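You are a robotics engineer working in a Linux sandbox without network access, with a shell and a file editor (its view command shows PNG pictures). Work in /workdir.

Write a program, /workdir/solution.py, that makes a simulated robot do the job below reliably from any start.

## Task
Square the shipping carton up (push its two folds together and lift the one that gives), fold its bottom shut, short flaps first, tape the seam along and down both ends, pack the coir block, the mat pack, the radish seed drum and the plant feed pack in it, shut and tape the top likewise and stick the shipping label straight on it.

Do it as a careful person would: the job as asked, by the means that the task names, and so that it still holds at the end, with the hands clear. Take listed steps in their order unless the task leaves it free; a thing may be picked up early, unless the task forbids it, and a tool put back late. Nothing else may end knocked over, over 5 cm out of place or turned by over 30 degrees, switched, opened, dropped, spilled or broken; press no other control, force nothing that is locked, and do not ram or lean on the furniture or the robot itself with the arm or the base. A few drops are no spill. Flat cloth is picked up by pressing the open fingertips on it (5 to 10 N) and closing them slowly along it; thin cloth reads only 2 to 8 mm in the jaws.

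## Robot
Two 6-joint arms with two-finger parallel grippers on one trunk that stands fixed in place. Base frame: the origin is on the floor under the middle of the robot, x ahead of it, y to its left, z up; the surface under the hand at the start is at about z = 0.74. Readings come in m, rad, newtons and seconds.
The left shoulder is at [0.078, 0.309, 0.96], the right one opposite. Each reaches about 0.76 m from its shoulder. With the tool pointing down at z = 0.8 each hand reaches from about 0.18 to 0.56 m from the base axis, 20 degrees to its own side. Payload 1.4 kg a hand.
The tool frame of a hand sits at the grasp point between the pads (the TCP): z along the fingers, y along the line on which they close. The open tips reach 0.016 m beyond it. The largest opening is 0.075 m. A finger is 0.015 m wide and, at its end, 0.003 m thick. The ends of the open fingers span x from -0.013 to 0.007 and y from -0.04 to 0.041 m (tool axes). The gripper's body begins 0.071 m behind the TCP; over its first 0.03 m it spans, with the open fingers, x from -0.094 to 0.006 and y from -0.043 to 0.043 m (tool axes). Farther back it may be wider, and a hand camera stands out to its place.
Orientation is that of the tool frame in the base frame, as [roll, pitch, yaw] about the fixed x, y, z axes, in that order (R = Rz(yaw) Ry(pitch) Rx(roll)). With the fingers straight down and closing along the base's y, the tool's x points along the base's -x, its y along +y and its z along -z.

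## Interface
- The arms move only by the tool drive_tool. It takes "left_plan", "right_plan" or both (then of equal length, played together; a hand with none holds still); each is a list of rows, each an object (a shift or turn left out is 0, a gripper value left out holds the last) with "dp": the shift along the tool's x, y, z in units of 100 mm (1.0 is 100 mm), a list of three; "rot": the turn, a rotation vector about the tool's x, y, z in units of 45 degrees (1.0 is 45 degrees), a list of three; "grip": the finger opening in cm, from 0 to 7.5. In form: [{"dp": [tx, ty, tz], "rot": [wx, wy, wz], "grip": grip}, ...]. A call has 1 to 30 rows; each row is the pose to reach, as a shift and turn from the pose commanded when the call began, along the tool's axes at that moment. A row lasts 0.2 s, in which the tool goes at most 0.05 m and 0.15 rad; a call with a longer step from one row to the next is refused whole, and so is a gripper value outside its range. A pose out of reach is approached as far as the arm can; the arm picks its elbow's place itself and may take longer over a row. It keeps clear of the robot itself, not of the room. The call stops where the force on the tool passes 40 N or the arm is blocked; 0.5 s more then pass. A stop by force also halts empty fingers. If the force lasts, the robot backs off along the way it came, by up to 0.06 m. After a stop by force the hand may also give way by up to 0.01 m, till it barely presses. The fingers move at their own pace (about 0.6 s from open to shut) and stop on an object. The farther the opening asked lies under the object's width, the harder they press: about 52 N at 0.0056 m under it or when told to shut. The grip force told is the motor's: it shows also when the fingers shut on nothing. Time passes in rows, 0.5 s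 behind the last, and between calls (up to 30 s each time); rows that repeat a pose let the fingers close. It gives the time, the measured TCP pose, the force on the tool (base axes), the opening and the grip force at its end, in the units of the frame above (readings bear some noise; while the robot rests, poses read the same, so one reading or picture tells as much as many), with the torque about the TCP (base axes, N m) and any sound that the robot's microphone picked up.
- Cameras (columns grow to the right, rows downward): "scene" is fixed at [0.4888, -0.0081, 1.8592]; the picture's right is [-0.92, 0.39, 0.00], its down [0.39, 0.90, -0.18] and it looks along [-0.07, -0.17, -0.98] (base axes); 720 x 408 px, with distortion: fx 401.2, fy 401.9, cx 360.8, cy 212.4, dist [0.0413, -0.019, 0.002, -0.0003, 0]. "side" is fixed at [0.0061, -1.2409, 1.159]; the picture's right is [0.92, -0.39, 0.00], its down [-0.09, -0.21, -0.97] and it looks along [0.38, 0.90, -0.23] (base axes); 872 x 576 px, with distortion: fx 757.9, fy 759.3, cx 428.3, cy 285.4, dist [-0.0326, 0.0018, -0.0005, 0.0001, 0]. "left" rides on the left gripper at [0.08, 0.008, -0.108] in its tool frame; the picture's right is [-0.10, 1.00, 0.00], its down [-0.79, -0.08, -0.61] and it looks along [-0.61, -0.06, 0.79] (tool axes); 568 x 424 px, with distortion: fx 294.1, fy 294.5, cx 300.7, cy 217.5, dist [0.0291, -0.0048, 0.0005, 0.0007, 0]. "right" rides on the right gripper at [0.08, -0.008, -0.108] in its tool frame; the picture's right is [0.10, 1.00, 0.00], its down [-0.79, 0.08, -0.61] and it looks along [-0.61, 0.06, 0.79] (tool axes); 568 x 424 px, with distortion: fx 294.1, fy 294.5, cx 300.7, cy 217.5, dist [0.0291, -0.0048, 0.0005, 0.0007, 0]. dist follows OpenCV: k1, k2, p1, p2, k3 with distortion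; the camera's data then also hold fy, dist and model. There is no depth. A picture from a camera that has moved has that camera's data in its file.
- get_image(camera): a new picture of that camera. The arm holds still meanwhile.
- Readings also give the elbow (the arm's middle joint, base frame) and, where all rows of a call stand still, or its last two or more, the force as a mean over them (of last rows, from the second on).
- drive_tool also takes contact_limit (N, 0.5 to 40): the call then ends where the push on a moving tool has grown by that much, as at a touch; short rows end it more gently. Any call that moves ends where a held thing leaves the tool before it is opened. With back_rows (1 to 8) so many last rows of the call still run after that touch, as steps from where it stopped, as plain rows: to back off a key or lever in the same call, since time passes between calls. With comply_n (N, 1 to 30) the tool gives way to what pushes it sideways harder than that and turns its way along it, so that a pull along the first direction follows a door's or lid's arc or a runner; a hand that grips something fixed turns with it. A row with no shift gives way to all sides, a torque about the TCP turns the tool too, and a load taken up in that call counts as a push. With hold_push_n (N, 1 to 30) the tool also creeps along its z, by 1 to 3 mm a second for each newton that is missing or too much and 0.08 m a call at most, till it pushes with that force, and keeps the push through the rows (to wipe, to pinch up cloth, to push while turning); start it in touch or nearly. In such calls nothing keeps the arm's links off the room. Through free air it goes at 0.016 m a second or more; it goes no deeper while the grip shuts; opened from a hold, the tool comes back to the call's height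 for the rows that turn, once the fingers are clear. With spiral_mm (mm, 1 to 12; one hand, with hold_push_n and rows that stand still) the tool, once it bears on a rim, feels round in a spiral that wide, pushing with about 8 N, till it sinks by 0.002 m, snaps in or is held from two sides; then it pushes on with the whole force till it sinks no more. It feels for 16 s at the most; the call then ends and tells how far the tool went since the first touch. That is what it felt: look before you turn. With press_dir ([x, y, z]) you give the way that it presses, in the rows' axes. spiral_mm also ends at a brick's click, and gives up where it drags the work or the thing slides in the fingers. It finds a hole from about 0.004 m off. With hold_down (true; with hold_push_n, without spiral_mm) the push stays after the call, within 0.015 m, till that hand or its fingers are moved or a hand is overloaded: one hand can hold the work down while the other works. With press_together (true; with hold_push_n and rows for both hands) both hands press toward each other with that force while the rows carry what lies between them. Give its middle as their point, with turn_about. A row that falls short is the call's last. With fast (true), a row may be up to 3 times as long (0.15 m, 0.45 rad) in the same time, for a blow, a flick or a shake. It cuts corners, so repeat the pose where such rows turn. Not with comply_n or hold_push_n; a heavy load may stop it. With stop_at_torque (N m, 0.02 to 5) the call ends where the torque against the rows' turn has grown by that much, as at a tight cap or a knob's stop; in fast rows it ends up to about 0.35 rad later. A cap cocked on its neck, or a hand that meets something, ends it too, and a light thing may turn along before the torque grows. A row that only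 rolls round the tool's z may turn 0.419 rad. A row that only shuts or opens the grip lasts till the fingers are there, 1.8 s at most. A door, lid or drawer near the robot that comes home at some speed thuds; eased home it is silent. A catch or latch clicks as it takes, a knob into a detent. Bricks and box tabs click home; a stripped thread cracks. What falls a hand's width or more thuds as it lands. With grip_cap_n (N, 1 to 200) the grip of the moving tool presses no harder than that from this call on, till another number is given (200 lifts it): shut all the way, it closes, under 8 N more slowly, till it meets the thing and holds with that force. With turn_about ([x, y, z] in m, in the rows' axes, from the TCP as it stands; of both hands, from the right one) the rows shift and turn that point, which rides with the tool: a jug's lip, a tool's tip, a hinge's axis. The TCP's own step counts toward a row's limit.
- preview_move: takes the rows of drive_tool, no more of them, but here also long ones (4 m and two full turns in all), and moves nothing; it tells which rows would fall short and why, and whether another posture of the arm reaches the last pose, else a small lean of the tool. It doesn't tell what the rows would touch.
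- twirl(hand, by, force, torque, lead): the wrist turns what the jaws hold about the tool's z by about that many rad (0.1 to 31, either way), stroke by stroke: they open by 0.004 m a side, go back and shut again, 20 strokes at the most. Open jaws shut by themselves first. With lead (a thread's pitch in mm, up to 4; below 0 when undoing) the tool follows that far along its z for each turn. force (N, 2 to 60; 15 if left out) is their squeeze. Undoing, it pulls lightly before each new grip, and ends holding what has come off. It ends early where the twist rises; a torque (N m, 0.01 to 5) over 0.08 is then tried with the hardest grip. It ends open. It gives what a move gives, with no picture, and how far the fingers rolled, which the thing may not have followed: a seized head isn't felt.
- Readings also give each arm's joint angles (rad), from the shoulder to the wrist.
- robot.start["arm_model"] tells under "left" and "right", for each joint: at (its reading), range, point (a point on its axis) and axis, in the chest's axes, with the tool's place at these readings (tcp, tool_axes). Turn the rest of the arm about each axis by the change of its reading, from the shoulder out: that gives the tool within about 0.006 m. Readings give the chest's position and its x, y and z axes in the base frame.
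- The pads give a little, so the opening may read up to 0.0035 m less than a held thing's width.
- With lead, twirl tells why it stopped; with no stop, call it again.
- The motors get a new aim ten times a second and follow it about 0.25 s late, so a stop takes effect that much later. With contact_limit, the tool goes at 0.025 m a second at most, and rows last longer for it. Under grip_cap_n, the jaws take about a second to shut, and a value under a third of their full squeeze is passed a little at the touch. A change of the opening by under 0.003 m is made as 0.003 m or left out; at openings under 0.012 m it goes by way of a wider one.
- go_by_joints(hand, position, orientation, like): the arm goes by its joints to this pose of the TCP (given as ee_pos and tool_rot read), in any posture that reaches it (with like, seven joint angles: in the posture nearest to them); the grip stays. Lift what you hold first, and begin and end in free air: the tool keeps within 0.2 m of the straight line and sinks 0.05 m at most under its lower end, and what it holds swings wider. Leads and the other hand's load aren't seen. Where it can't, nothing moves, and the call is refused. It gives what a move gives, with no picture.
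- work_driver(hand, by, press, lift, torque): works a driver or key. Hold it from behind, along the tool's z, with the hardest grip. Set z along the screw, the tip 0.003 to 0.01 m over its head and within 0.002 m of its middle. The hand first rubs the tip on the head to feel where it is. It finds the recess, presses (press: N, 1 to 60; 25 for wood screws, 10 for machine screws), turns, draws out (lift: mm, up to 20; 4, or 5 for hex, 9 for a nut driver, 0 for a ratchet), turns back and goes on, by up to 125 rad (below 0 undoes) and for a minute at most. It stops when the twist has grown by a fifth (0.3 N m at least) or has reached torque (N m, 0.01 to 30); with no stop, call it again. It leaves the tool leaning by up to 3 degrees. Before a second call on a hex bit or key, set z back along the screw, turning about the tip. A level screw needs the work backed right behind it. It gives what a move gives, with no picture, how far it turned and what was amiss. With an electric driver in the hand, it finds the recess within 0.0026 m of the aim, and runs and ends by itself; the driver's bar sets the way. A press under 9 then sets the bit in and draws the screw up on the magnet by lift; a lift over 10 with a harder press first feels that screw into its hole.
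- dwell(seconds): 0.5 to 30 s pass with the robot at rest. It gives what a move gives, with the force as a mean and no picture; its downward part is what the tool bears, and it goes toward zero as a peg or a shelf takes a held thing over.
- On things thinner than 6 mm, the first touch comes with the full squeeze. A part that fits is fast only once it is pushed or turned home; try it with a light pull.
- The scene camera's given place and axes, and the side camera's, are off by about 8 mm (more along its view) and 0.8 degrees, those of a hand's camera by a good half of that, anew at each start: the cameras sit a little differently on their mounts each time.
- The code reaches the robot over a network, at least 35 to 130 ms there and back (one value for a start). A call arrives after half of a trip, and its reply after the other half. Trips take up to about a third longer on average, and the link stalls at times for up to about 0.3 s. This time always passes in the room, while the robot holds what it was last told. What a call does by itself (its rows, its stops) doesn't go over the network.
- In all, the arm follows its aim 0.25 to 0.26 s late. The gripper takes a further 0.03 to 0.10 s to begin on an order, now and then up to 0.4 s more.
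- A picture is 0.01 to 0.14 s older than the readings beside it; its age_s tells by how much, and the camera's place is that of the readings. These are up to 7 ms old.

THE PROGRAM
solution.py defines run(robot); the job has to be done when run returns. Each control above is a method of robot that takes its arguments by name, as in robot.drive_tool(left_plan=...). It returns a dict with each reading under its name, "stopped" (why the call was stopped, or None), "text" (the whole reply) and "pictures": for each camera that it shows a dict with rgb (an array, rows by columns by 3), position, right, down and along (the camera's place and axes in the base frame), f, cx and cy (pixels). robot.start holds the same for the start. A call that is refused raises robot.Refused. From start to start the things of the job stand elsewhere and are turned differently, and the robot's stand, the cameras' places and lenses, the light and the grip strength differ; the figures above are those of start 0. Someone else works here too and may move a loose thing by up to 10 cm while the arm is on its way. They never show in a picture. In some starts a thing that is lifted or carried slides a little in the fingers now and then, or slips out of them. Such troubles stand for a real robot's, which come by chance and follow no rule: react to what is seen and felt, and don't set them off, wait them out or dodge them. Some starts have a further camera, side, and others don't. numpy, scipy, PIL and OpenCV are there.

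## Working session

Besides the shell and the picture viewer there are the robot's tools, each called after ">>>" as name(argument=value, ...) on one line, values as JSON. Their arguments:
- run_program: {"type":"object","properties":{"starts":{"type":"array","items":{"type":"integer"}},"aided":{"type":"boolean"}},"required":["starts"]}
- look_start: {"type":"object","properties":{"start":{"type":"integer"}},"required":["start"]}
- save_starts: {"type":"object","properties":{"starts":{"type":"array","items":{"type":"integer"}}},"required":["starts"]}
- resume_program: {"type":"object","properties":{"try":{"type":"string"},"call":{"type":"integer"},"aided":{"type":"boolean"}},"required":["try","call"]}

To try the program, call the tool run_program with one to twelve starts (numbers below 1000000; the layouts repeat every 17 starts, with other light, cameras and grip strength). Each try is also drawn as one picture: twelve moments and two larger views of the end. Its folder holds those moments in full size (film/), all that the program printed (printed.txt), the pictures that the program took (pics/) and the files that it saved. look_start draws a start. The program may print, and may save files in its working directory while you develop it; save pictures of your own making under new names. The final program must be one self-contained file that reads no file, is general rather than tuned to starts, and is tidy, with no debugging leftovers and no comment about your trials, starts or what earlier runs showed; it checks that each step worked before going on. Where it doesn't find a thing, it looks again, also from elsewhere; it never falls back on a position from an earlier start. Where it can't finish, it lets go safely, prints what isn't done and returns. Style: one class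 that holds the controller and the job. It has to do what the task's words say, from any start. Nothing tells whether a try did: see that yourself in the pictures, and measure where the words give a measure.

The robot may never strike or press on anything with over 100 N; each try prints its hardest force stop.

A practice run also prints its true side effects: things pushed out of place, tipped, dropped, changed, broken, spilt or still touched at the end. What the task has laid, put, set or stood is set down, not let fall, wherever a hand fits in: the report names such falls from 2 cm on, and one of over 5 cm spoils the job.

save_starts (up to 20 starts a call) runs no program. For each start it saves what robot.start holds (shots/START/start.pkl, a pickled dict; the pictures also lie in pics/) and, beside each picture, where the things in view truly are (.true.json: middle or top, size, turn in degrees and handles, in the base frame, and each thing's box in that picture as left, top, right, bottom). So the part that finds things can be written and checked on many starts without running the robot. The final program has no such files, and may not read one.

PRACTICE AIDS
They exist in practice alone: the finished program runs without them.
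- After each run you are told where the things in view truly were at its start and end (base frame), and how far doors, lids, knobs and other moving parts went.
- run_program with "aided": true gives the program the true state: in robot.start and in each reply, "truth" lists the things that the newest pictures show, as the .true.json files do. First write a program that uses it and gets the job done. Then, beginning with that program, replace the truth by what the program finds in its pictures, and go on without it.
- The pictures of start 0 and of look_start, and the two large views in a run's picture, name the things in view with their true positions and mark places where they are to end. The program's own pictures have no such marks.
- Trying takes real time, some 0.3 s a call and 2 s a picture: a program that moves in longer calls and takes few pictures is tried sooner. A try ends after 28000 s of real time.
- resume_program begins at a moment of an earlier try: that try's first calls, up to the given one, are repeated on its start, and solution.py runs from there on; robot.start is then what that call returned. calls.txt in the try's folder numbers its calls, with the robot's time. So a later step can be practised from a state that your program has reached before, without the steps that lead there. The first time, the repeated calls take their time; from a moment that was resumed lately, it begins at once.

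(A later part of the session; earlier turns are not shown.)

View /tmp/end120.png

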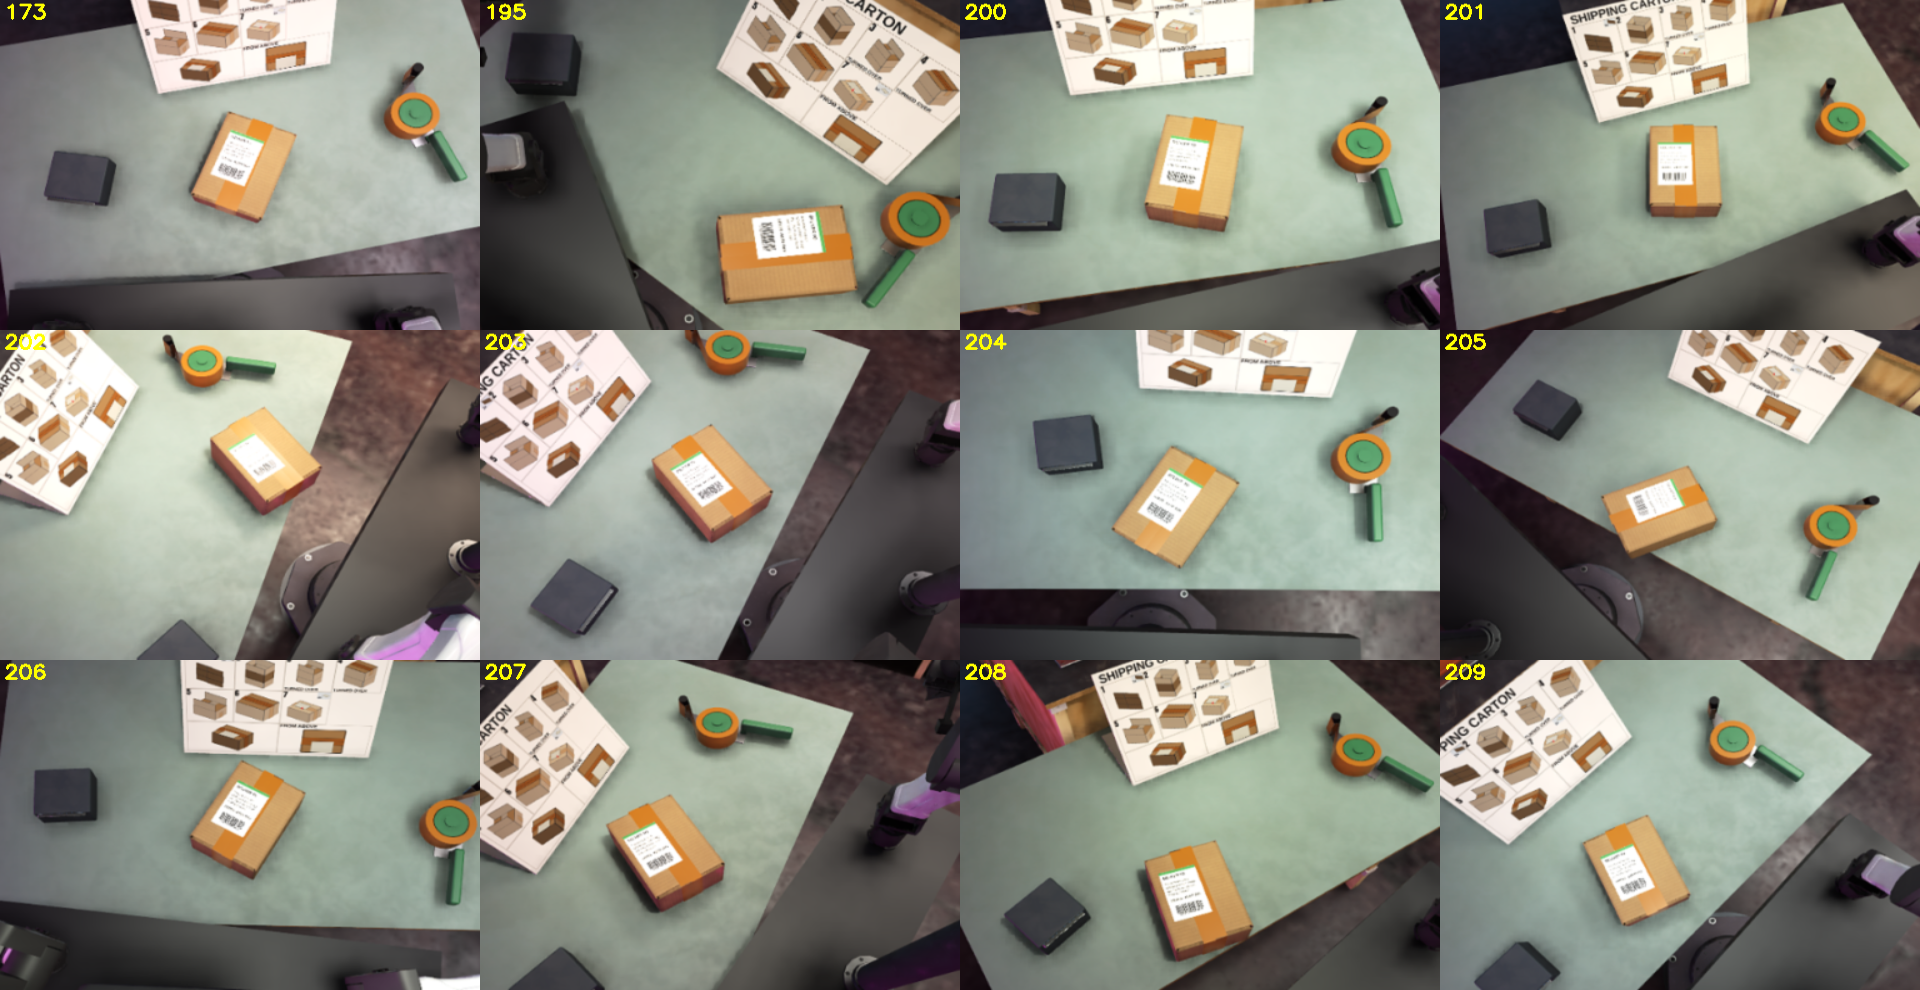

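```bash
cd /workdir && cat > /tmp/e120.py <<'E'
import cv2,glob,json,numpy as np
T={195:([.415,.027,.784],165),173:([.422,-.037,.8],156),200:([.419,-.033,.794],156),201:([.417,-.036,.783],157),202:([.436,-.032,.792],156),203:([.421,-.034,.786],157),204:([.423,-.091,.796],149),205:([.423,-.035,.788],157),206:([.419,-.034,.787],157),207:([.423,-.036,.797],157),208:([.422,-.032,.802],157),209:([.423,-.038,.791],157)}
def proj(c,P):
    R=np.array([c['right'],c['down'],c['along']]); q=(P.reshape(-1,3)-c['position'])@R.T
    K=np.array([[c['f'],0,c['cx']],[0,c.get('fy',c['f']),c['cy']],[0,0,1.]])
    px=cv2.projectPoints(q,np.zeros(3),np.zeros(3),K,np.array(c.get('dist',[0]*5),float))[0].reshape(P.shape[:-1]+(2,))
    px[(q[:,2]<.05).reshape(P.shape[:-1])]=-1
    return px.astype(np.float32)
ims=[]
for n,(p,yaw) in T.items():
    p=np.array(p); u=np.array([np.cos(np.radians(yaw)),np.sin(np.radians(yaw)),0]); w=np.cross([0,0,1],u)
    fs=sorted(glob.glob(f'runs/120_start{n}/pics/*.json'),key=lambda f:int(f.split('/')[-1].split('_')[0]))[-20:]
    for s,name in((1,'near'),(-1,'far')):
        a,b=np.mgrid[-75:75:0.66,-100:100:0.66]/1000
        P=p+s*u*.104+a[...,None]*[0,0,-1]+b[...,None]*w*s
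        best=(0,np.zeros(a.shape+(3,),np.uint8),'')
        for f in fs:
            c=json.load(open(f)); d=np.array(c['position'])-(p+s*u*.104); im=cv2.imread(f[:-4]+'png'); px=proj(c,P)
            vis=((px[...,0]>0)&(px[...,0]<im.shape[1])&(px[...,1]>0)&(px[...,1]<im.shape[0])).mean()
            o=cv2.remap(im,px[...,0],px[...,1],cv2.INTER_LINEAR); m=o[50:180,50:250].astype(int)
            card=(m[...,2]>m[...,0]+20).mean()
            sc=max(d@u*s/np.linalg.norm(d),0)*card**3/np.linalg.norm(d)**.5
            if sc>best[0]: best=(sc,o,f.split('/')[-1][:-5])
        o=best[1].astype(np.float32); o=(o*140/max(np.median(o.max(2)),1)).clip(0,255).astype(np.uint8)
        cv2.putText(o,f'{n} {name} {best[2]}',(2,14),0,.5,(0,255,255),1); ims.append(o)
cv2.imwrite('/tmp/walls120.png',np.vstack([np.hstack(ims[i:i+6]) for i in range(0,24,6)]))
E
python3 /tmp/e120.py; grep -il "slip\|left the tool\|thud" runs/120_start*/calls.txt runs/120_start*/printed.txt; sed -n 100,104p runs/120_start206/calls.txt | cut -c1-200
```

```text
100 228.2 s drive_tool
101 229.3 s dwell
102 229.3 s get_image
103 229.4 s get_image
104 231.5 s drive_tool
```

View /tmp/walls120.png

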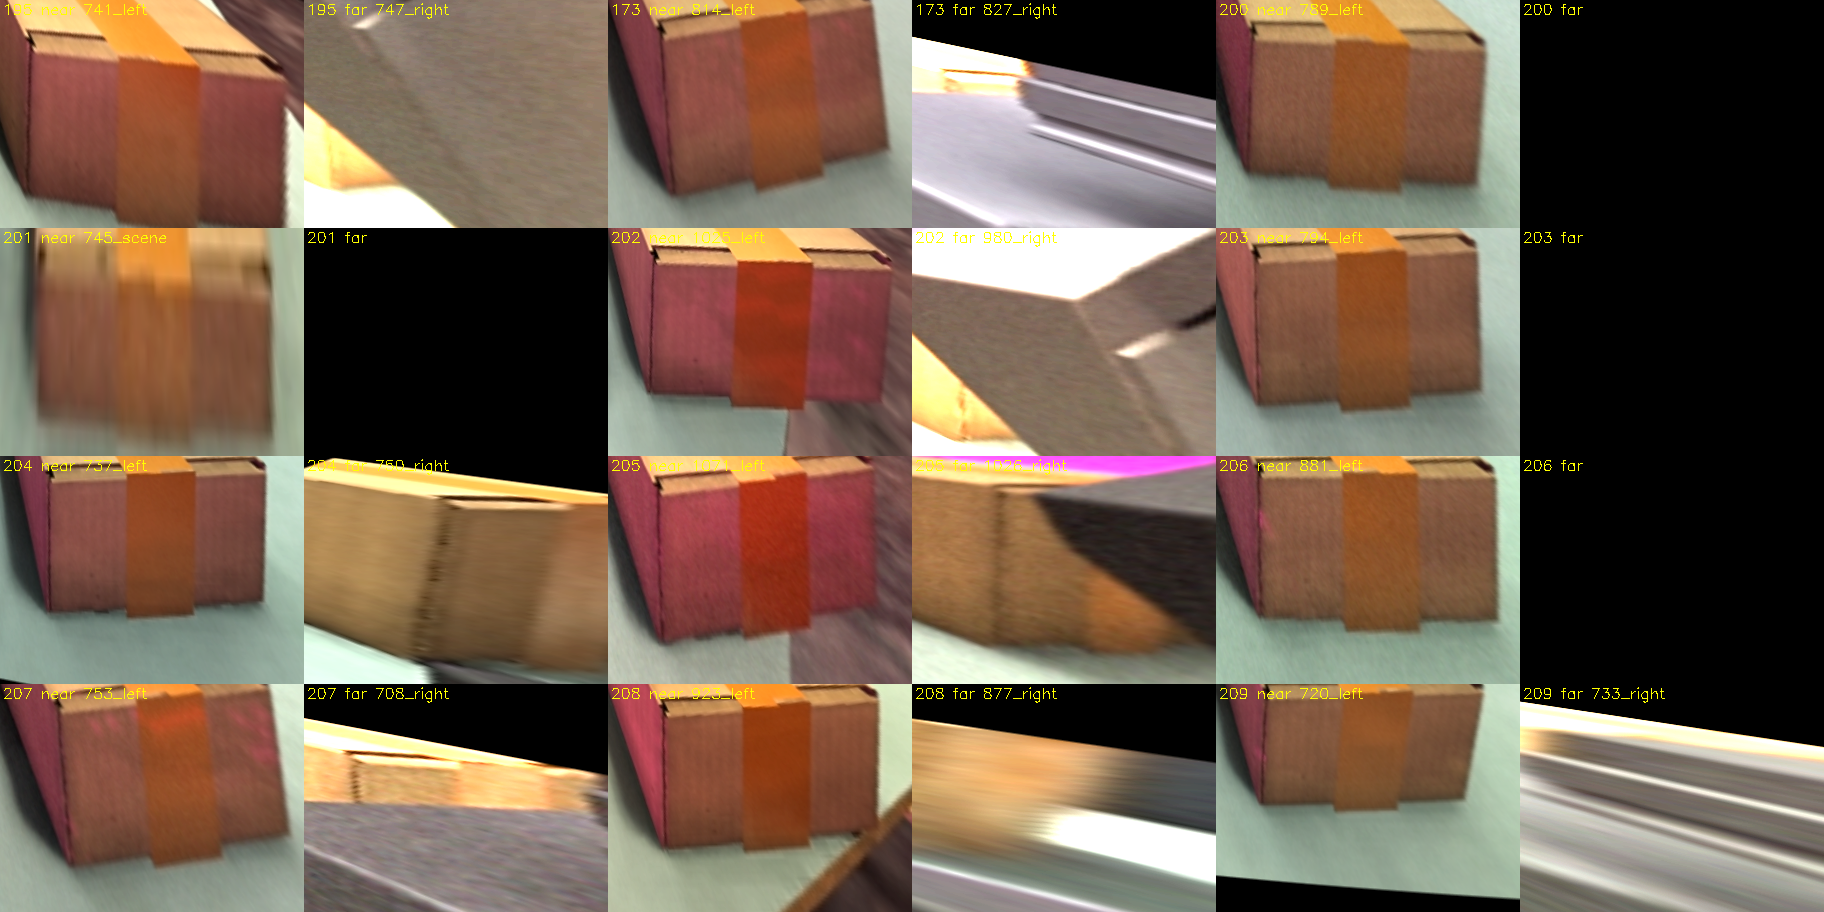

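```bash
cd /workdir && python3 - <<'E'
import cv2,glob,numpy as np
ims=[]
for r in sorted(glob.glob('runs/120_start*')):
    im=cv2.imread(r+'/film.png'); h,w=im.shape[:2]
    im=cv2.resize(im[600:,640:],(400,250))
    cv2.putText(im,r.split('start')[1],(4,20),0,0.7,(0,255,255),2); ims.append(im)
cv2.imwrite('/tmp/second120.png',np.vstack([np.hstack(ims[i:i+4]) for i in range(0,12,4)]))
E
for r in runs/120_start*; do echo $r $(tail -1 $r/calls.txt) $(ls $r/pics | grep -c side); done; tail -22 runs/120_start200/calls.txt; grep -n "    def " src/30_control.py src/40_look.py src/80_job.py | cut -c1-170; cat src/90_run.py; cat mk
```

```text
runs/120_start173 839 1526.2 s drive_tool 2
runs/120_start195 762 1459.9 s drive_tool 2
runs/120_start200 760 1384.2 s drive_tool 2
runs/120_start201 768 1364.9 s drive_tool 2
runs/120_start202 990 1953.9 s drive_tool 2
runs/120_start203 763 1389.7 s drive_tool 2
runs/120_start204 766 1437.5 s drive_tool 2
runs/120_start205 1042 1936.2 s drive_tool 2
runs/120_start206 849 1667.7 s drive_tool 2
runs/120_start207 723 1271.2 s drive_tool 2
runs/120_start208 889 1654.5 s drive_tool 2
runs/120_start209 746 1346.1 s drive_tool 2
739 1324.7 s drive_tool
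740 1325.6 s drive_tool
741 1330.8 s drive_tool
742 1335.4 s drive_tool
743 1337.4 s drive_tool
744 1338.4 s drive_tool
745 1340.7 s drive_tool
746 1345.3 s drive_tool
747 1346.9 s drive_tool
748 1351.5 s drive_tool
749 1356.7 s drive_tool
750 1361.9 s drive_tool
751 1363.4 s drive_tool
752 1368.7 s drive_tool
753 1373.0 s drive_tool
754 1374.0 s dwell
755 1374.1 s get_image
756 1375.2 s dwell
757 1375.2 s get_image
758 1375.4 s get_image
759 1380.2 s drive_tool
760 1384.2 s drive_tool
src/30_control.py:8:    def __init__(self, robot):
src/30_control.py:31:    def read_pose(self, hand):
src/30_control.py:35:    def joints(self, hand):
src/30_control.py:38:    def pose(self, hand):
src/30_control.py:42:    def tip(self, hand):
src/30_control.py:46:    def aim(self, hand):
src/30_control.py:51:    def gap(self, hand):
src/30_control.py:56:    def spring_offset(self, hand, q, push):
src/30_control.py:62:    def move(self, speed=0.12, joints=False, hold=0, **ways):
src/30_control.py:71:        def state(hand, at):
src/30_control.py:97:    def play(self, states, **options):
src/30_control.py:121:    def send(self, paths, options):
src/30_control.py:146:    def resync(self, hand):
src/30_control.py:157:    def settle(self, *hands):
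src/30_control.py:167:    def shift(self, hand, by, speed=0.12, push=ZERO, grip=None):
src/30_control.py:171:    def set_grip(self, hand, opening, force=200):
src/30_control.py:177:    def wait(self, seconds):
src/30_control.py:183:    def rehearse(self, steps, choice, cost=0.0):
src/30_control.py:193:    def imagine(self, states):
src/30_control.py:206:    def imagine_carton(self):
src/30_control.py:216:    def note(self, name, *stages):
src/30_control.py:223:    def zone_gap(self, points):
src/30_control.py:233:    def free_room(self, points, ignore):
src/30_control.py:237:    def inside_table(self, points, margins=0.0):
src/30_control.py:240:    def balls(self, hand, q=None, grip=None):
src/30_control.py:252:    def clearance(self, *arguments, **options):
src/30_control.py:255:    def gaps(self, hand, balls, touch=(), ignore=(), extra=()):
src/30_control.py:271:    def rate(self, hand, p, R, grip=0.0, cost=0.0, touch=(), ignore=(), extra=None, ample=0.03, spare=0.3):
src/30_control.py:290:    def easer(self, hand, ways, pitches, skews=(0,), tilts=(0,)):
src/30_control.py:299:    def route(self, hand, goal, grip):
src/30_control.py:304:        def clear(q, want):
src/30_control.py:308:        def passable(a, b, want):
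src/30_control.py:336:    def travel(self, **goals):
src/30_control.py:349:    def make_way(self, hand, balls):
src/30_control.py:353:    def stow(self, *hands, outward=75):
src/40_look.py:4:    def look(self, camera):
src/40_look.py:9:    def view(self, camera, picture):
src/40_look.py:37:    def locate(self, view, error=None, mount=None):
src/40_look.py:48:    def survey_poses(self, hand, count):
src/40_look.py:75:    def calibrate(self, views, loose=0.03):
src/40_look.py:84:        def adopt(x):
src/40_look.py:95:        def misses(x):
src/40_look.py:113:    def aim_camera(self, hand, point, sight, distance):
src/80_job.py:4:    def squaring_steps(self, goal):
src/80_job.py:12:    def closing_steps(self, work):
src/80_job.py:33:    def plan_work(self):
src/80_job.py:42:    def plan_squaring(self):
src/80_job.py:46:        def effort(goal):
src/80_job.py:60:    def tape(self, end, reach):
src/80_job.py:71:    def next_step(self):
src/80_job.py:78:        def angles(walls):
src/80_job.py:81:        def folded(walls):
src/80_job.py:129:    def recover(self):
src/80_job.py:150:    def do_job(self):
src/80_job.py:164:    def persist(self, task, *step):
src/80_job.py:168:    def attempt(self, task, method, *arguments):
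src/80_job.py:183:    def work_on(self):


def run(robot):
    Packer(robot).do_job()
#!/bin/bash
# mk STARTS|- job files : builds the dev solution.py and dry-runs it
cd /workdir; cat src/[0-8]*.py > lib.py; cat lib.py dev.py ${@:2} > solution.py; [ $1 = - ] && python3 -m py_compile solution.py || ./dry.py $1 2>&1 | tail -${TAIL:-6}
```

View /tmp/second120.png

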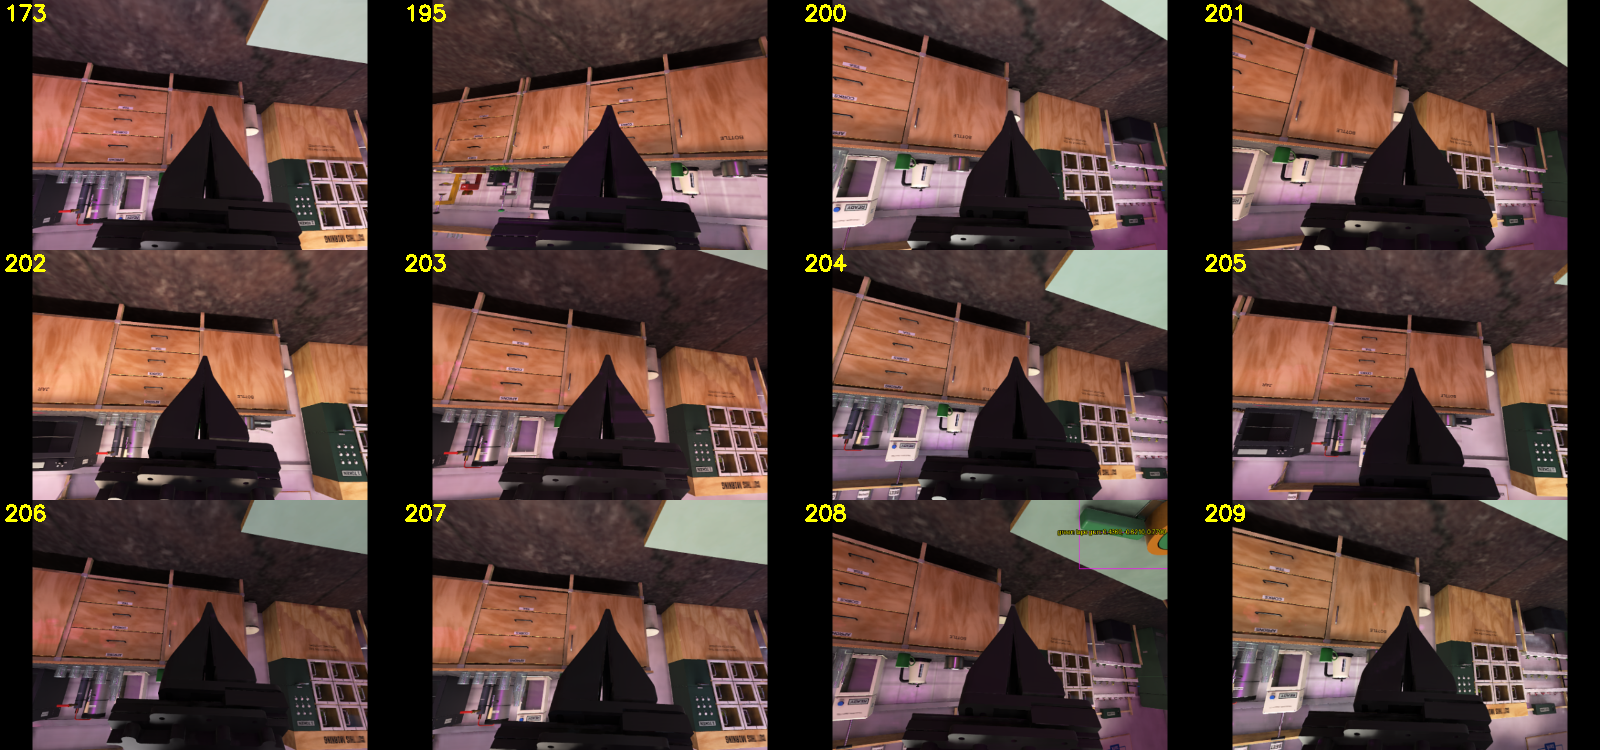

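```bash
cd /workdir && sed -n 8,96p src/30_control.py; sed -n 238,368p src/30_control.py; sed -n 113,135p src/40_look.py; grep -n "^def " src/00_geometry.py
```

```text
    def __init__(self, robot):
        self.robot = robot
        self.reading = robot.start
        self.rehearsal = None
        self.arms = {}
        for hand in SIDE:
            self.arms[hand] = Record(
                q=self.joints(hand), command=self.read_pose(hand), in_step=True, lag=FRICTION_LAG.copy(),
                slack=np.zeros(6), bias=np.zeros(6), error=np.zeros(13), grip=robot.start[hand + "_finger_gap"],
                push=ZERO, contact=TIP, load=None, weight=0.0, weight_at=ZERO, held=np.zeros((0, 4)))
        self.table, self.table_z = None, 0.74
        self.things, self.zones = {}, {}
        self.mounts, self.calibration = {camera: np.zeros(6) for camera in ("left", "right", "scene")}, np.zeros(44)
        self.lenses = {}
        self.first_view = [self.view(camera, robot.start["pictures"][camera]) for camera in self.mounts][-1]
        self.work = self.gun_home = self.missed = self.label = None
        self.heard, self.tape_force = "", TAPE_FORCE
        self.nudged = self.peeled = self.pressed = False
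        self.taped, self.fallen, self.moved = set(), set(), set()
        self.packed, self.tries, self.seed = {}, Counter(), 0

    # ------------------------------------------------------------ readings

    def read_pose(self, hand):
        R = Rotation.from_euler("xyz", self.reading[hand + "_tool_rot"]).as_matrix()
        return np.array(self.reading[hand + "_ee_pos"], float), R

    def joints(self, hand):
        return self.arms[hand].q if self.rehearsal else inverse(*self.read_pose(hand), hand)[0]

    def pose(self, hand):
        """Where the tool is."""
        return Way(*true_forward(self.joints(hand), hand, self.arms[hand].error))

    def tip(self, hand):
        pose = self.pose(hand)
        return pose.p + pose.R @ TIP

    def aim(self, hand):
        """Where the tool was last told to be."""
        arm = self.arms[hand]
        return Way(*true_forward(arm.q, hand, arm.error), arm.grip, arm.push)

    def gap(self, hand):
        return self.arms[hand].grip if self.rehearsal else self.reading[hand + "_finger_gap"]

    # ------------------------------------------------------------ motion

    def spring_offset(self, hand, q, push):
        """How far the soft joints must be driven past q to bear the load and give the push."""
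        arm = self.arms[hand]
        torque = joint_torques(q, hand, arm.weight_at, arm.weight * Z) if arm.weight else 0
        return (torque + (joint_torques(q, hand, arm.contact, push) if np.any(push) else 0)) / STIFFNESS

    def move(self, speed=0.12, joints=False, hold=0, **ways):
        """Moves one or both hands through their ways, in straight lines or by the joints."""
        ways = {hand: way if isinstance(way, list) else [way] for hand, way in ways.items()}
        legs = max(map(len, ways.values()))
        for hand, given in ways.items():
            ways[hand] = [self.aim(hand)]
            for way in given + given[-1:] * (legs - len(given)):
                ways[hand].append(way if way.grip is not None else way._replace(grip=ways[hand][-1].grip))

        def state(hand, at):
            leg, error = min(int(at), legs - 1), self.arms[hand].error
            (a, b), part = ways[hand][leg:leg + 2], at - leg
            if joints:
                q, room = true_inverse(b.p, b.R, hand, error)
                first = true_inverse(a.p, a.R, hand, error)[0] if leg else self.arms[hand].q
                q = first + part * (q - first)
            else:
                q, room = true_inverse(a.p + part * (b.p - a.p), a.R @ spin(part * unspin(a.R.T @ b.R)), hand, error)
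            if room < -0.03:
                raise Trouble(f"the {hand} hand cannot reach that far")
            return q, a.grip + part * (b.grip - a.grip), a.push + part * (b.push - a.push)

        if self.rehearsal:
            return self.imagine({hand: [state(hand, leg + 1) for leg in range(legs)] for hand in ways})
        marks, spans = np.linspace(0, legs, 4 * legs + 1), 0.01
        for hand in ways:
            q = np.array([q + self.spring_offset(hand, q, push) / 2 for q, _, push in (state(hand, m) for m in marks)])
            p, R = forward(q, hand)
            turns = np.maximum(norm(unspin(np.swapaxes(R[:-1], 1, 2) @ R[1:])), np.abs(np.diff(q, axis=0)).max(1) / 1.5)
            spans = np.maximum(spans, np.maximum(norm(np.diff(p, axis=0)) / speed, turns / min(0.62, 0.2 + 3 * speed)))
        times = np.r_[0, np.cumsum(spans)]
        pace = np.r_[0.6, np.ones(max(0, int(np.ceil(times[-1] / 0.2 - 1.6)))), 0.7, 0.3, np.zeros(hold)]
        steps = np.interp(np.cumsum(pace) / pace.sum() * times[-1], times, marks)
        self.play({hand: [state(hand, at) for at in steps] for hand in ways})

        return (TABLE / 2 + margins - np.abs((points - self.table.p) @ self.table.R)[..., :2]).min(-1)

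    def balls(self, hand, q=None, grip=None):
        """Balls that fill an arm and what it holds; those of the fingers and of the held thing come last."""
        arm = self.arms[hand]
        local = link_balls(hand, self.gap(hand) if grip is None else grip)
        local[-1] = np.vstack([local[-1], arm.held])
        parts = []
        q = inverse(*true_forward(arm.q if q is None else q, hand, arm.error), hand)[0]
        for (origin, R), part in zip(links(q, hand), local):
            centres = origin[..., None, :] + part[:, :3] @ np.swapaxes(R, -1, -2)
            parts.append(np.concatenate([centres, np.broadcast_to(part[:, 3:], centres[..., :1].shape)], -1))
        return np.concatenate(parts, -2)

    def clearance(self, *arguments, **options):
        return self.gaps(*arguments, **options).min(-1)

    def gaps(self, hand, balls, touch=(), ignore=(), extra=()):
        """Gaps to each part of the surroundings. The fingers and what they hold may meet the things named in touch."""
        centres, radii = balls[..., :3], balls[..., 3]
        blunt = balls.shape[-2] - FINGER_BALLS - len(self.arms[hand].held)
        gaps = [(box_distance(centres[..., 5:, :], box) - radii[..., 5:]).min(-1) - 0.005 for box in ROBOT_BODY]
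        if "table" not in ignore:
            gaps.append((centres[..., 2] - radii - self.table_z)[..., :blunt if "table" in touch else None].min(-1) + 0.005)
        solids = [(box, name in touch) for name, thing in self.things.items() if name not in ignore
                  for box in solid(thing)] + [(box, True) for box in extra]
        for box, touched in solids:
            some = slice(5, blunt if touched else None)
            gaps.append((box_distance(centres[..., some, :], box) - radii[..., some]).min(-1))
        if "arm" not in ignore:
            gaps.append(ball_gap(balls, self.balls(OTHER[hand])) - 0.01)
        return np.stack(gaps, -1)

    def rate(self, hand, p, R, grip=0.0, cost=0.0, touch=(), ignore=(), extra=None, ample=0.03, spare=0.3):
        """Costs of candidate runs of tool poses (candidates by steps); extra holds further boxes for each step."""
        p, R = np.broadcast_to(p, R.shape[:-1]), R
        q, room = true_inverse(p, R, hand, self.arms[hand].error)
        room = room.min(1) - (np.abs(np.diff(q, axis=1)).max((1, 2), initial=0) > 1.5)
        cost = cost + 4 * np.maximum(1 - room / spare, 0) ** 2
        keep = np.flatnonzero(room > 0.03)
        if not len(keep):
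            raise Trouble(f"no pose of the {hand} hand reaches there")
        keep = keep[np.argsort(cost[keep])[:min(600, 2000 // q.shape[1])]]
        balls = self.balls(hand, q[keep], grip)
        if extra is None:
            gap = self.clearance(hand, balls, touch, ignore).min(1)
        else:
            gap = np.min([self.clearance(hand, balls[:, k], touch, ignore, more) for k, more in enumerate(extra)], 0)
        cost = cost[keep] + 6 * np.maximum(1 - gap / ample, 0) ** 2
        return [Record(index=keep[k], cost=cost[k], gap=gap[k], room=room[keep[k]], balls=balls[k],
                       ways=[Way(*pose) for pose in zip(p[keep[k]], R[keep[k]])]) for k in np.argsort(cost)[:60]]

    def easer(self, hand, ways, pitches, skews=(0,), tilts=(0,)):
        """A function that turns poses about the fingertips, as little as the arm needs to get through the given ones."""
        skew, tilt, pitch = grid(skews, tilts, pitches)
        before, after = rot(Z, skew), rot(X, tilt) @ rot(Y, pitch)
        R = before[:, None] @ np.array([way.R for way in ways]) @ after[:, None]
        k = self.rate(hand, np.array([way.p + way.R @ TIP for way in ways]) - R @ TIP, R, ways[0].grip,
                      (skew ** 2 + tilt ** 2 + pitch ** 2 / 2) / 20 ** 2, ignore=("table", "carton", "arm"), ample=0.02, spare=0.2)[0].index
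        return lambda way: by_tip(way.p + way.R @ TIP, before[k] @ way.R @ after[k], way.grip, way.push)

    def route(self, hand, goal, grip):
        """Joint angles on a clear way to the goal."""
        start, random = self.arms[hand].q, np.random.default_rng(self.seed)
        ends = self.gaps(hand, self.balls(hand, np.array([start, goal]), grip))

        def clear(q, want):
            need = np.minimum(*(np.minimum(gap, max(gap.min(), 0.004)) - 0.004 + want * norm(q - end)[:, None] for gap, end in zip(ends, (start, goal))))
            return (self.gaps(hand, self.balls(hand, q, grip)) > np.minimum(need, want)).all(-1)

        def passable(a, b, want):
            return clear(np.linspace(a, b, 4 + int(np.abs(b - a).max() / 0.07)), want).all()

        for want in (0.03, 0.02, 0.008):
            if passable(start, goal, want):
                return [goal]
            vias = start + random.uniform(-0.4, 1.4, (500, 1)).clip(0, 1) * (goal - start)
            vias = vias + random.uniform(0.08, 0.6, (500, 1)) * random.normal(vec(0, -0.9, 0, 0, 0, 0), 0.8, (500, 6))
            vias = np.clip(vias, Q_LOW + vec(0.1, 0.1, 0.5, 0.1, 0.1, 0.1), Q_HIGH - 0.1)
            p, R = forward(vias, hand)
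            vias = vias[(p[:, 0] > 0.05) & (np.abs(p[:, 1]) < 0.75) & (p[:, 2] < 1.35) & (norm(inverse(p, R, hand)[0] - vias) < 0.01)]
            nodes = np.vstack([start, goal, vias[clear(vias, want)][:150]])
            lengths, checked = norm((nodes[:, None] - nodes) * vec(1, 1, 1, 0.7, 0.7, 0.7)) + 0.2, set()
            for _ in range(400):
                before, path = dijkstra(lengths, indices=1, return_predecessors=True)[1], [0]
                while path[-1] > 1 or len(path) == 1:
                    path.append(before[path[-1]])
                if path[-1] < 0:
                    break
                for a, b in sorted(set(zip(path, path[1:])) - checked, key=min):
                    if not passable(nodes[a], nodes[b], want):
                        lengths[a, b] = lengths[b, a] = np.inf
                        break
                    checked.add((a, b))
                else:
                    return list(nodes[path[1:]])
        raise Trouble(f"no clear way for the {hand} hand")

    def travel(self, **goals):
        """Brings one hand, or one after the other, through free air to a pose."""
        for hand, goal in goals.items():
            arm = self.arms[hand]
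            q, room = true_inverse(goal.p, goal.R, hand, arm.error)
            if room < 0:
                raise Trouble(f"the {hand} hand cannot reach that far")
            if not arm.in_step:
                self.resync(hand)
            route = [q] if self.rehearsal else self.route(hand, q, max(self.gap(hand), goal.grip or 0))
            ways = [Way(*true_forward(via, hand, arm.error)) for via in route[:-1]] + [goal]
            self.move(0.21, joints=True, **{hand: ways})

    def make_way(self, hand, balls):
        if ball_gap(self.balls(hand), balls).min() < 0.08:
            self.stow(hand, outward=20)

    def stow(self, *hands, outward=75):
        """Folds arms away to their sides."""
        for hand in hands:
            q = vec(-outward * DEG, -0.35, 2.0, 0.9, np.pi / 2, 0)
            if np.abs(q - self.arms[hand].q).max() > 0.05:
                self.travel(**{hand: Way(*true_forward(q, hand, self.arms[hand].error))})
    def aim_camera(self, hand, point, sight, distance):
        """Turns a hand's camera on a point, along about that line of sight."""
        random = np.random.default_rng(self.seed)
        off = random.normal(0, 1, (3000, 3)) * random.uniform(0, 0.4, (3000, 1))
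        line, far = unit(unit(sight) + off), random.uniform(0.85, 1.5, 3000)
        R = leaning(heading(line), np.arccos(-line[:, 2]) / DEG, heading(line) + random.normal(0, 50, 3000)) @ rot(Y, 26)
        p = point - (distance * far)[:, None] * line - R @ self.lenses[hand].p
        cost = (norm(off) / 0.3) ** 2 + (3 * far - 3) ** 2 + 0.5 * np.abs(inverse(p, R, hand)[0][:, 5])
        self.travel(**{hand: self.rate(hand, p[:, None], R[:, None], 0.0, cost, ample=0.06)[0].ways[0]._replace(grip=0.0)})

31:def vec(*values):
35:def norm(v):
39:def unit(v):
43:def sin(angle):
47:def cos(angle):
51:def wrap(angle, period=360):
55:def heading(v):
59:def rot(axis, angle):
66:def spin(rotvec):
70:def unspin(R):
74:def apply(R, v):
78:def grid(*axes):
83:def placed(boxes, origin, R):
87:def box_distance(points, box):
92:def ball_gap(a, b):
115:def leaning(way, tilt, roll):
120:def by_tip(point, R, grip=None, push=ZERO):
124:def arm_foot(hand):
128:def links(q, hand):
142:def forward(q, hand):
146:def inverse(p, R, hand):
166:def joint_torques(q, hand, point, force):
175:def reading_shift(q, hand, error):
182:def true_forward(q, hand, error):
189:def true_inverse(p, R, hand, error):
200:def link_balls(hand, grip):
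```

```bash
cd /workdir && export OMP_NUM_THREADS=1 && cat > /tmp/insp_tail.py <<'E'


def peek_poses(hand):
    random = np.random.default_rng(0)
    u = vec(cos(-23), sin(-23), 0); wall = vec(0.423, -0.035, 0.79) + 0.104 * u
    q = random.uniform(Q_LOW + 0.1, Q_HIGH - 0.1, (300000, 6))
    p, R = forward(q, hand)
    cam = p + R @ vec(0.08, 0, -0.108)
    d = wall - cam
    local = np.einsum("nji,nj->ni", R, unit(d))
    along, down = local @ vec(-0.61, 0, 0.79), local @ vec(-0.79, 0, -0.61)
    face = -unit(d) @ u
    ok = (along > 0.8) & (np.abs(down) < 0.4) & ((down < -0.12) | (np.abs(local[:, 1]) > 0.4) & (down < 0.1)) & (face > 0.25) & (norm(d) < 0.45) & (norm(d) > 0.18)
    q, p, R, face, d = q[ok], p[ok], R[ok], face[ok], d[ok]
    ok = norm(inverse(p, R, hand)[0] - q) < 0.01
    return q[ok], (face / norm(d) ** 0.3)[ok]


def run(robot):
    s = Packer(robot)
    s.table_z = 0.87
    for hand in ("right",):
        q, score = peek_poses(hand)
        b = s.balls(hand, q, 0.0)
        ok = ((b[..., 2] - b[..., 3])[:, 5:].min(1) > 0.89) & ((b[..., 0] + b[..., 3]).max(1) < 0.70)
        q, score = q[ok], score[ok]
        print(len(q), score.max(), q[score.argmax()].round(2))
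        s.table_z = 0.85
        s.travel(**{hand: Way(*forward(q[score.argmax()], hand))})
        robot.dwell(seconds=1)
        robot.get_image(camera=hand)
    try:
        robot.get_image(camera="side")
    except robot.Refused:
        pass
E
python3 - <<'E'
t=open('/workdir/old/final120.py').read()
t=t[:t.rindex('\n\n\ndef run(')]+open('/tmp/insp_tail.py').read()
open('/tmp/insp.py','w').write(t)
import pickle,glob,sys,time
sys.path.insert(0,'/tmp'); import insp
class Rb:
    Refused=KeyError
    start=pickle.load(open(sorted(glob.glob('/workdir/shots/*/start.pkl'))[0],'rb'))
    def dwell(s,**k):pass
    def get_image(s,**k):pass
insp.Packer.move=lambda s,*a,**k:print('move',[w.p.round(2) for w in k['right']])
t=time.time(); insp.run(Rb()); print(time.time()-t)
E
```

```text
16 1.0203459607871554 [ 0.12  0.98  0.79  0.89  0.91 -1.79]
move [array([ 0.65, -0.16,  0.92])]
0.5528304576873779
```

```bash
cd /workdir && cp /tmp/insp.py solution.py
```

```text
(no output)
```

>>> resume_program(try="120_start200", call=760)

```text
start 200: the program crashed; ended at 1384 s after 0 calls; force stops 0; side effects: plant feed pack was let fall 2 cm into its place; picture: runs/121_start200/film.png
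truly, at the start (base frame, m): shipping carton middle [0.357, 0.069, 0.743], turned -65.0 degrees; coir block middle [0.573, 0.121, 0.757], turned 124.0 degrees; shipping carton inside top [0.317, 0.05, 0.82], turned -65.0 degrees; mat pack middle [0.624, 0.254, 0.755], turned -16.0 degrees; radish seed drum middle [0.411, -0.24, 0.763], turned 164.0 degrees; plant feed pack middle [0.562, -0.191, 0.762], turned -114.0 degrees; shipping label middle [0.405, 0.307, 0.816], turned -102.0 degrees; shipping carton back bottom flap middle [0.341, -0.104, 0.752], turned to 0.0 degrees (shut 90.0, open 0.0); label feeder middle [0.431, 0.301, 0.779], turned -102.0 degrees; shipping carton back wall middle [0.421, -0.066, 0.752], turned to 178.0 degrees (shut 90.0, open 0.0); shipping carton left wall middle [0.344, 0.096, 0.75], turned to 2.0 degrees (shut 90.0, open 0.0); shipping carton left top flap middle [0.421, 0.133, 0.75], turned to 0.0 degrees (shut 90.0, open 0.0); shipping carton front bottom flap middle [0.277, 0.031, 0.743], turned to 0.0 degrees (shut 90.0, open 0.0); shipping carton left bottom flap middle [0.268, 0.06, 0.75], turned to 0.0 degrees (shut 90.0, open 0.0); shipping carton front top flap middle [0.438, 0.107, 0.743], turned to 0.0 degrees (shut 90.0, open 0.0); shipping carton back top flap middle [0.502, -0.028, 0.752], turned to 0.0 degrees (shut 90.0, open 0.0)
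truly, at the end (base frame, m): shipping carton middle [0.388, -0.103, 0.794], turned 156.0 degrees; coir block middle [0.468, -0.081, 0.764], turned -114.0 degrees; shipping carton inside top [0.419, -0.033, 0.749], turned 156.0 degrees; mat pack middle [0.347, -0.028, 0.762], turned 72.0 degrees; radish seed drum middle [0.437, 0.001, 0.767], turned -7.0 degrees; plant feed pack middle [0.402, -0.079, 0.766], turned -24.0 degrees; shipping label middle [0.428, -0.014, 0.846], turned -114.0 degrees; green tape gun middle [0.374, -0.391, 0.77], turned -8.0 degrees
truly, parts that move: shipping carton back bottom flap turns from 90 (shut) to 0 (open) degrees: 0 at the start, -10.1 to 90.5 on the way, 90 at the end; shipping carton back wall turns from 90 (shut) to 0 (open) degrees: 178 at the start, 45 to 178 on the way, 89 at the end; shipping carton left wall turns from 90 (shut) to 0 (open) degrees: 2 at the start, 2 to 135 on the way, 91 at the end; shipping carton left top flap turns from 90 (shut) to 0 (open) degrees: 0 at the start, -0.7 to 140.8 on the way, 90 at the end; shipping carton front bottom flap turns from 90 (shut) to 0 (open) degrees: 0 at the start, -2.5 to 90.6 on the way, 90 at the end; shipping carton left bottom flap turns from 90 (shut) to 0 (open) degrees: 0 at the start, 0 to 152.6 on the way, 89.7 at the end; shipping carton front top flap turns from 90 (shut) to 0 (open) degrees: 0 at the start, -5 to 90.4 on the way, 90.3 at the end; shipping carton back top flap turns from 90 (shut) to 0 (open) degrees: 0 at the start, -3.5 to 90.4 on the way, 90.3 at the end
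Traceback (most recent call last):
  File "solution.py", line 2350, in run
    s = Packer(robot)
  File "solution.py", line 624, in __init__
    self.first_view = [self.view(camera, robot.start["pictures"][camera]) for camera in self.mounts][-1]
                                         ~~~~~~~~~~~~~~~~~~~~~~~^^^^^^^^
KeyError: 'left'
```

```bash
cd /workdir && cp old/final120.py solution.py; ls -d runs/12*_* | tail -2; ls runs/121*/pics | tail
```

```text
runs/120_start209
runs/121_start200ls: cannot access 'runs/121*/pics': No such file or directory
```

```bash
cd /workdir && sed -i '/self.first_view = \[self.view(camera/d' /tmp/insp.py && cp /tmp/insp.py solution.py && python3 -m py_compile solution.py
```

```text
(no output)
```

>>> resume_program(try="120_start200", call=760)

```text
start 200: the program ran to its end; ended at 1393 s after 4 calls; force stops 0; side effects: plant feed pack was let fall 2 cm into its place; picture: runs/122_start200/film.png
truly, at the start (base frame, m): shipping carton middle [0.357, 0.069, 0.743], turned -65.0 degrees; coir block middle [0.573, 0.121, 0.757], turned 124.0 degrees; shipping carton inside top [0.317, 0.05, 0.82], turned -65.0 degrees; mat pack middle [0.624, 0.254, 0.755], turned -16.0 degrees; radish seed drum middle [0.411, -0.24, 0.763], turned 164.0 degrees; plant feed pack middle [0.562, -0.191, 0.762], turned -114.0 degrees; shipping label middle [0.405, 0.307, 0.816], turned -102.0 degrees; shipping carton back bottom flap middle [0.341, -0.104, 0.752], turned to 0.0 degrees (shut 90.0, open 0.0); label feeder middle [0.431, 0.301, 0.779], turned -102.0 degrees; shipping carton back wall middle [0.421, -0.066, 0.752], turned to 178.0 degrees (shut 90.0, open 0.0); shipping carton left wall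 middle [0.344, 0.096, 0.75], turned to 2.0 degrees (shut 90.0, open 0.0); shipping carton left top flap middle [0.421, 0.133, 0.75], turned to 0.0 degrees (shut 90.0, open 0.0); shipping carton front bottom flap middle [0.277, 0.031, 0.743], turned to 0.0 degrees (shut 90.0, open 0.0); shipping carton left bottom flap middle [0.268, 0.06, 0.75], turned to 0.0 degrees (shut 90.0, open 0.0); shipping carton front top flap middle [0.438, 0.107, 0.743], turned to 0.0 degrees (shut 90.0, open 0.0); shipping carton back top flap middle [0.502, -0.028, 0.752], turned to 0.0 degrees (shut 90.0, open 0.0)
truly, at the end (base frame, m): shipping carton middle [0.388, -0.103, 0.794], turned 156.0 degrees; shipping label middle [0.428, -0.014, 0.846], turned -114.0 degrees; leaflet middle [0.786, -0.032, 0.874], turned -95.0 degrees; shipping carton left wall middle [0.518, -0.076, 0.794], turned to 91.0 degrees (shut 90.0, open 0.0); shipping carton left top flap middle [0.484, -0.06, 0.84], turned to 90.0 degrees (shut 90.0, open 0.0); shipping carton front top flap middle [0.404, -0.068, 0.844], turned to 90.3 degrees (shut 90.0, open 0.0); shipping carton back top flap middle [0.437, 0.001, 0.844], turned to 90.3 degrees (shut 90.0, open 0.0); shipping carton back wall middle [0.452, 0.036, 0.794], turned to 89.0 degrees (shut 90.0, open 0.0); shipping carton back bottom flap middle [0.437, 0.001, 0.743], turned to 90.0 degrees (shut 90.0, open 0.0); shipping carton right top flap middle [0.357, -0.006, 0.84], turned to 90.0 degrees (shut 90.0, open 0.0); green tape gun middle [0.374, -0.391, 0.77], turned -8.0 degrees; shipping carton right wall middle [0.323, 0.01, 0.794], turned to 91.0 degrees (shut 90.0, open 0.0)
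truly, parts that move: shipping carton back bottom flap turns from 90 (shut) to 0 (open) degrees: 0 at the start, 0 to 90 on the way, 90 at the end; shipping carton back wall turns from 90 (shut) to 0 (open) degrees: 178 at the start, 89 to 178 on the way, 89 at the end; shipping carton left wall turns from 90 (shut) to 0 (open) degrees: 2 at the start, 2 to 91 on the way, 91 at the end; shipping carton left top flap turns from 90 (shut) to 0 (open) degrees: 0 at the start, 0 to 90 on the way, 90 at the end; shipping carton front bottom flap turns from 90 (shut) to 0 (open) degrees: 0 at the start, 0 to 90 on the way, 90 at the end; shipping carton left bottom flap turns from 90 (shut) to 0 (open) degrees: 0 at the start, 0 to 0 on the way, 0 at the end; shipping carton front top flap turns from 90 (shut) to 0 (open) degrees: 0 at the start, 0 to 90.3 on the way, 90.3 at the end; shipping carton back top flap turns from 90 (shut) to 0 (open) degrees: 0 at the start, 0 to 90.3 on the way, 90.3 at the end
16 1.0203459607871554 [ 0.12  0.98  0.79  0.89  0.91 -1.79]
```

```bash
cd /workdir && cp old/final120.py solution.py; ls runs/122*/pics | tail
```

```text
820_right.json
820_right.png
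821_side.json
821_side.png
```

View /workdir/runs/122_start200/pics/820_right.png

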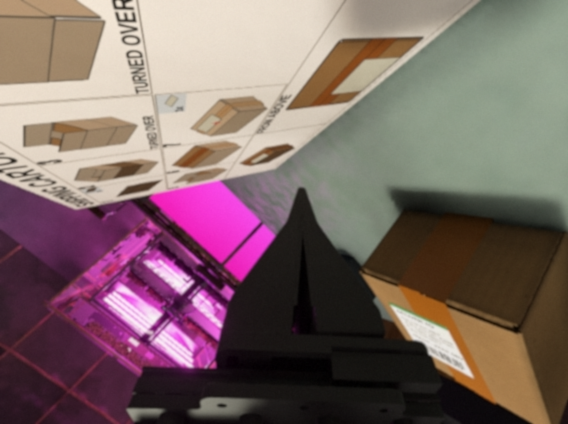

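```bash
cd /workdir && cmp solution.py runs/120_start200/solution.py && echo "same as tested"; grep -n -i "open(\|pickle\|truth\|imwrite\|np.save\|debug\|TODO\|start [0-9]\|trial\|earlier run" solution.py | head; grep -n "print(" solution.py; sed -n 1,30p solution.py; tail -75 solution.py
```

```text
same as tested
2296:            print("The carton is packed, taped and labelled.")
2300:            print(f"Stopped, because {trouble}. Not done: {', '.join(filter(left.get, left))}.")
2313:            print(f"While {task}: {trouble}.")
"""Squares, tapes, packs and labels a shipping carton with two soft arms.

Lengths are in metres, forces in newtons, joint angles in radians and all other angles in degrees.
"""
from collections import Counter, namedtuple
from contextlib import suppress
from copy import copy, deepcopy
from itertools import product
from types import SimpleNamespace as Record

import cv2
import numpy as np
from scipy.ndimage import gaussian_filter1d, minimum_filter1d
from scipy.sparse.csgraph import dijkstra
from scipy.spatial.transform import Rotation

# ---------------------------------------------------------------- geometry

DEG = np.pi / 180
X, Y, Z = EYE = np.eye(3)
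ZERO = np.zeros(3)
DOWN = np.diag([-1.0, 1.0, -1.0])
Box = namedtuple("Box", "centre half axes")
Way = namedtuple("Way", "p R grip push", defaults=(None, ZERO))


class Trouble(Exception):
    """A step cannot be done or did not work."""


            return taping, self.tape, end, 0.05 - 0.008 * self.tries[taping]
        if norm(gun.p - self.gun_home.p) > 0.02 or gun.R[:, 0] @ self.gun_home.R[:, 0] < cos(8):
            return "putting the tape gun back", self.shift_gun, self.gun_home
        if not self.label:
            return "sticking the label on", self.stick_label
        if not self.pressed:
            return "pressing the label on", self.press_label, self.nearer_hand(self.label.p), self.label.p
        return None

    def recover(self):
        """After a step has gone wrong: sets down what is still held, lets go of the carton and backs away."""
        for hand, arm in sorted(self.arms.items(), key=lambda item: not item[1].load):
            pose = self.pose(hand)
            if arm.load and self.gap(hand) < arm.load.width - 0.012:
                self.missed = arm.load.thing.kind
                self.fallen.add(self.missed)
                self.release(hand, changed(arm.load.thing, p=vec(*pose.p[:2], arm.load.thing.p[2])), 0.03)
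            with suppress(Trouble):
                self.move(0.06, **{one: self.pose(one) for one in ([hand] if arm.load else SIDE)})
                if not arm.load:
                    self.unload(hand)
                    self.set_grip(hand, max(self.gap(hand), 0.015))
                self.move(0.06, **{hand: self.raised(hand, pose, 0.085 if 0.1 < pose.p[2] - self.table_z < 0.25 else 0.04)})
            if not arm.in_step:
                self.resync(hand)
            if arm.load:
                thing = arm.load.thing
                self.put_down(hand, self.free_spot(hand, thing, arm.load).place if thing.kind in GOODS else thing)
        self.stow(*sorted(SIDE, key=lambda hand: -self.aim(hand).p[2]), outward=20)

    def do_job(self):
        try:
            self.persist("surveying the table", self.survey)
            self.plan_work()
            self.work_on()
            print("The carton is packed, taped and labelled.")
        except Exception as trouble:
            left = {"the bottom": -1 not in self.taped, **{f"packing the {name}": name not in self.packed for name in GOODS},
                    "the top": 1 not in self.taped, "the label": not (self.label and self.pressed)}
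            print(f"Stopped, because {trouble}. Not done: {', '.join(filter(left.get, left))}.")
        self.attempt("clearing the hands", self.stow, *SIDE)

    def persist(self, task, *step):
        if not any(self.attempt(task, *step) for _ in range(3)):
            raise Trouble(f"{task} does not work")

    def attempt(self, task, method, *arguments):
        """Does one step; tells whether it went through without trouble."""
        try:
            method(*arguments)
            return True
        except Exception as trouble:
            print(f"While {task}: {trouble}.")
        for _ in range(3):
            self.seed += 1
            with suppress(Trouble):
                self.recover()
                break
        return False

    def work_on(self):
        while step := self.next_step():
            task, before = step[0], self.things["carton"]
            self.tries[task] += 1
            if self.tries[task] > 15:
                raise Trouble(f"{task} does not work")
            self.attempt(*step)
            self.persist("looking at the carton", self.observe, before)
            if self.missed:
                self.persist(f"looking for the {self.missed}", self.hunt, self.missed)
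                self.missed = None


def run(robot):
    Packer(robot).do_job()
```

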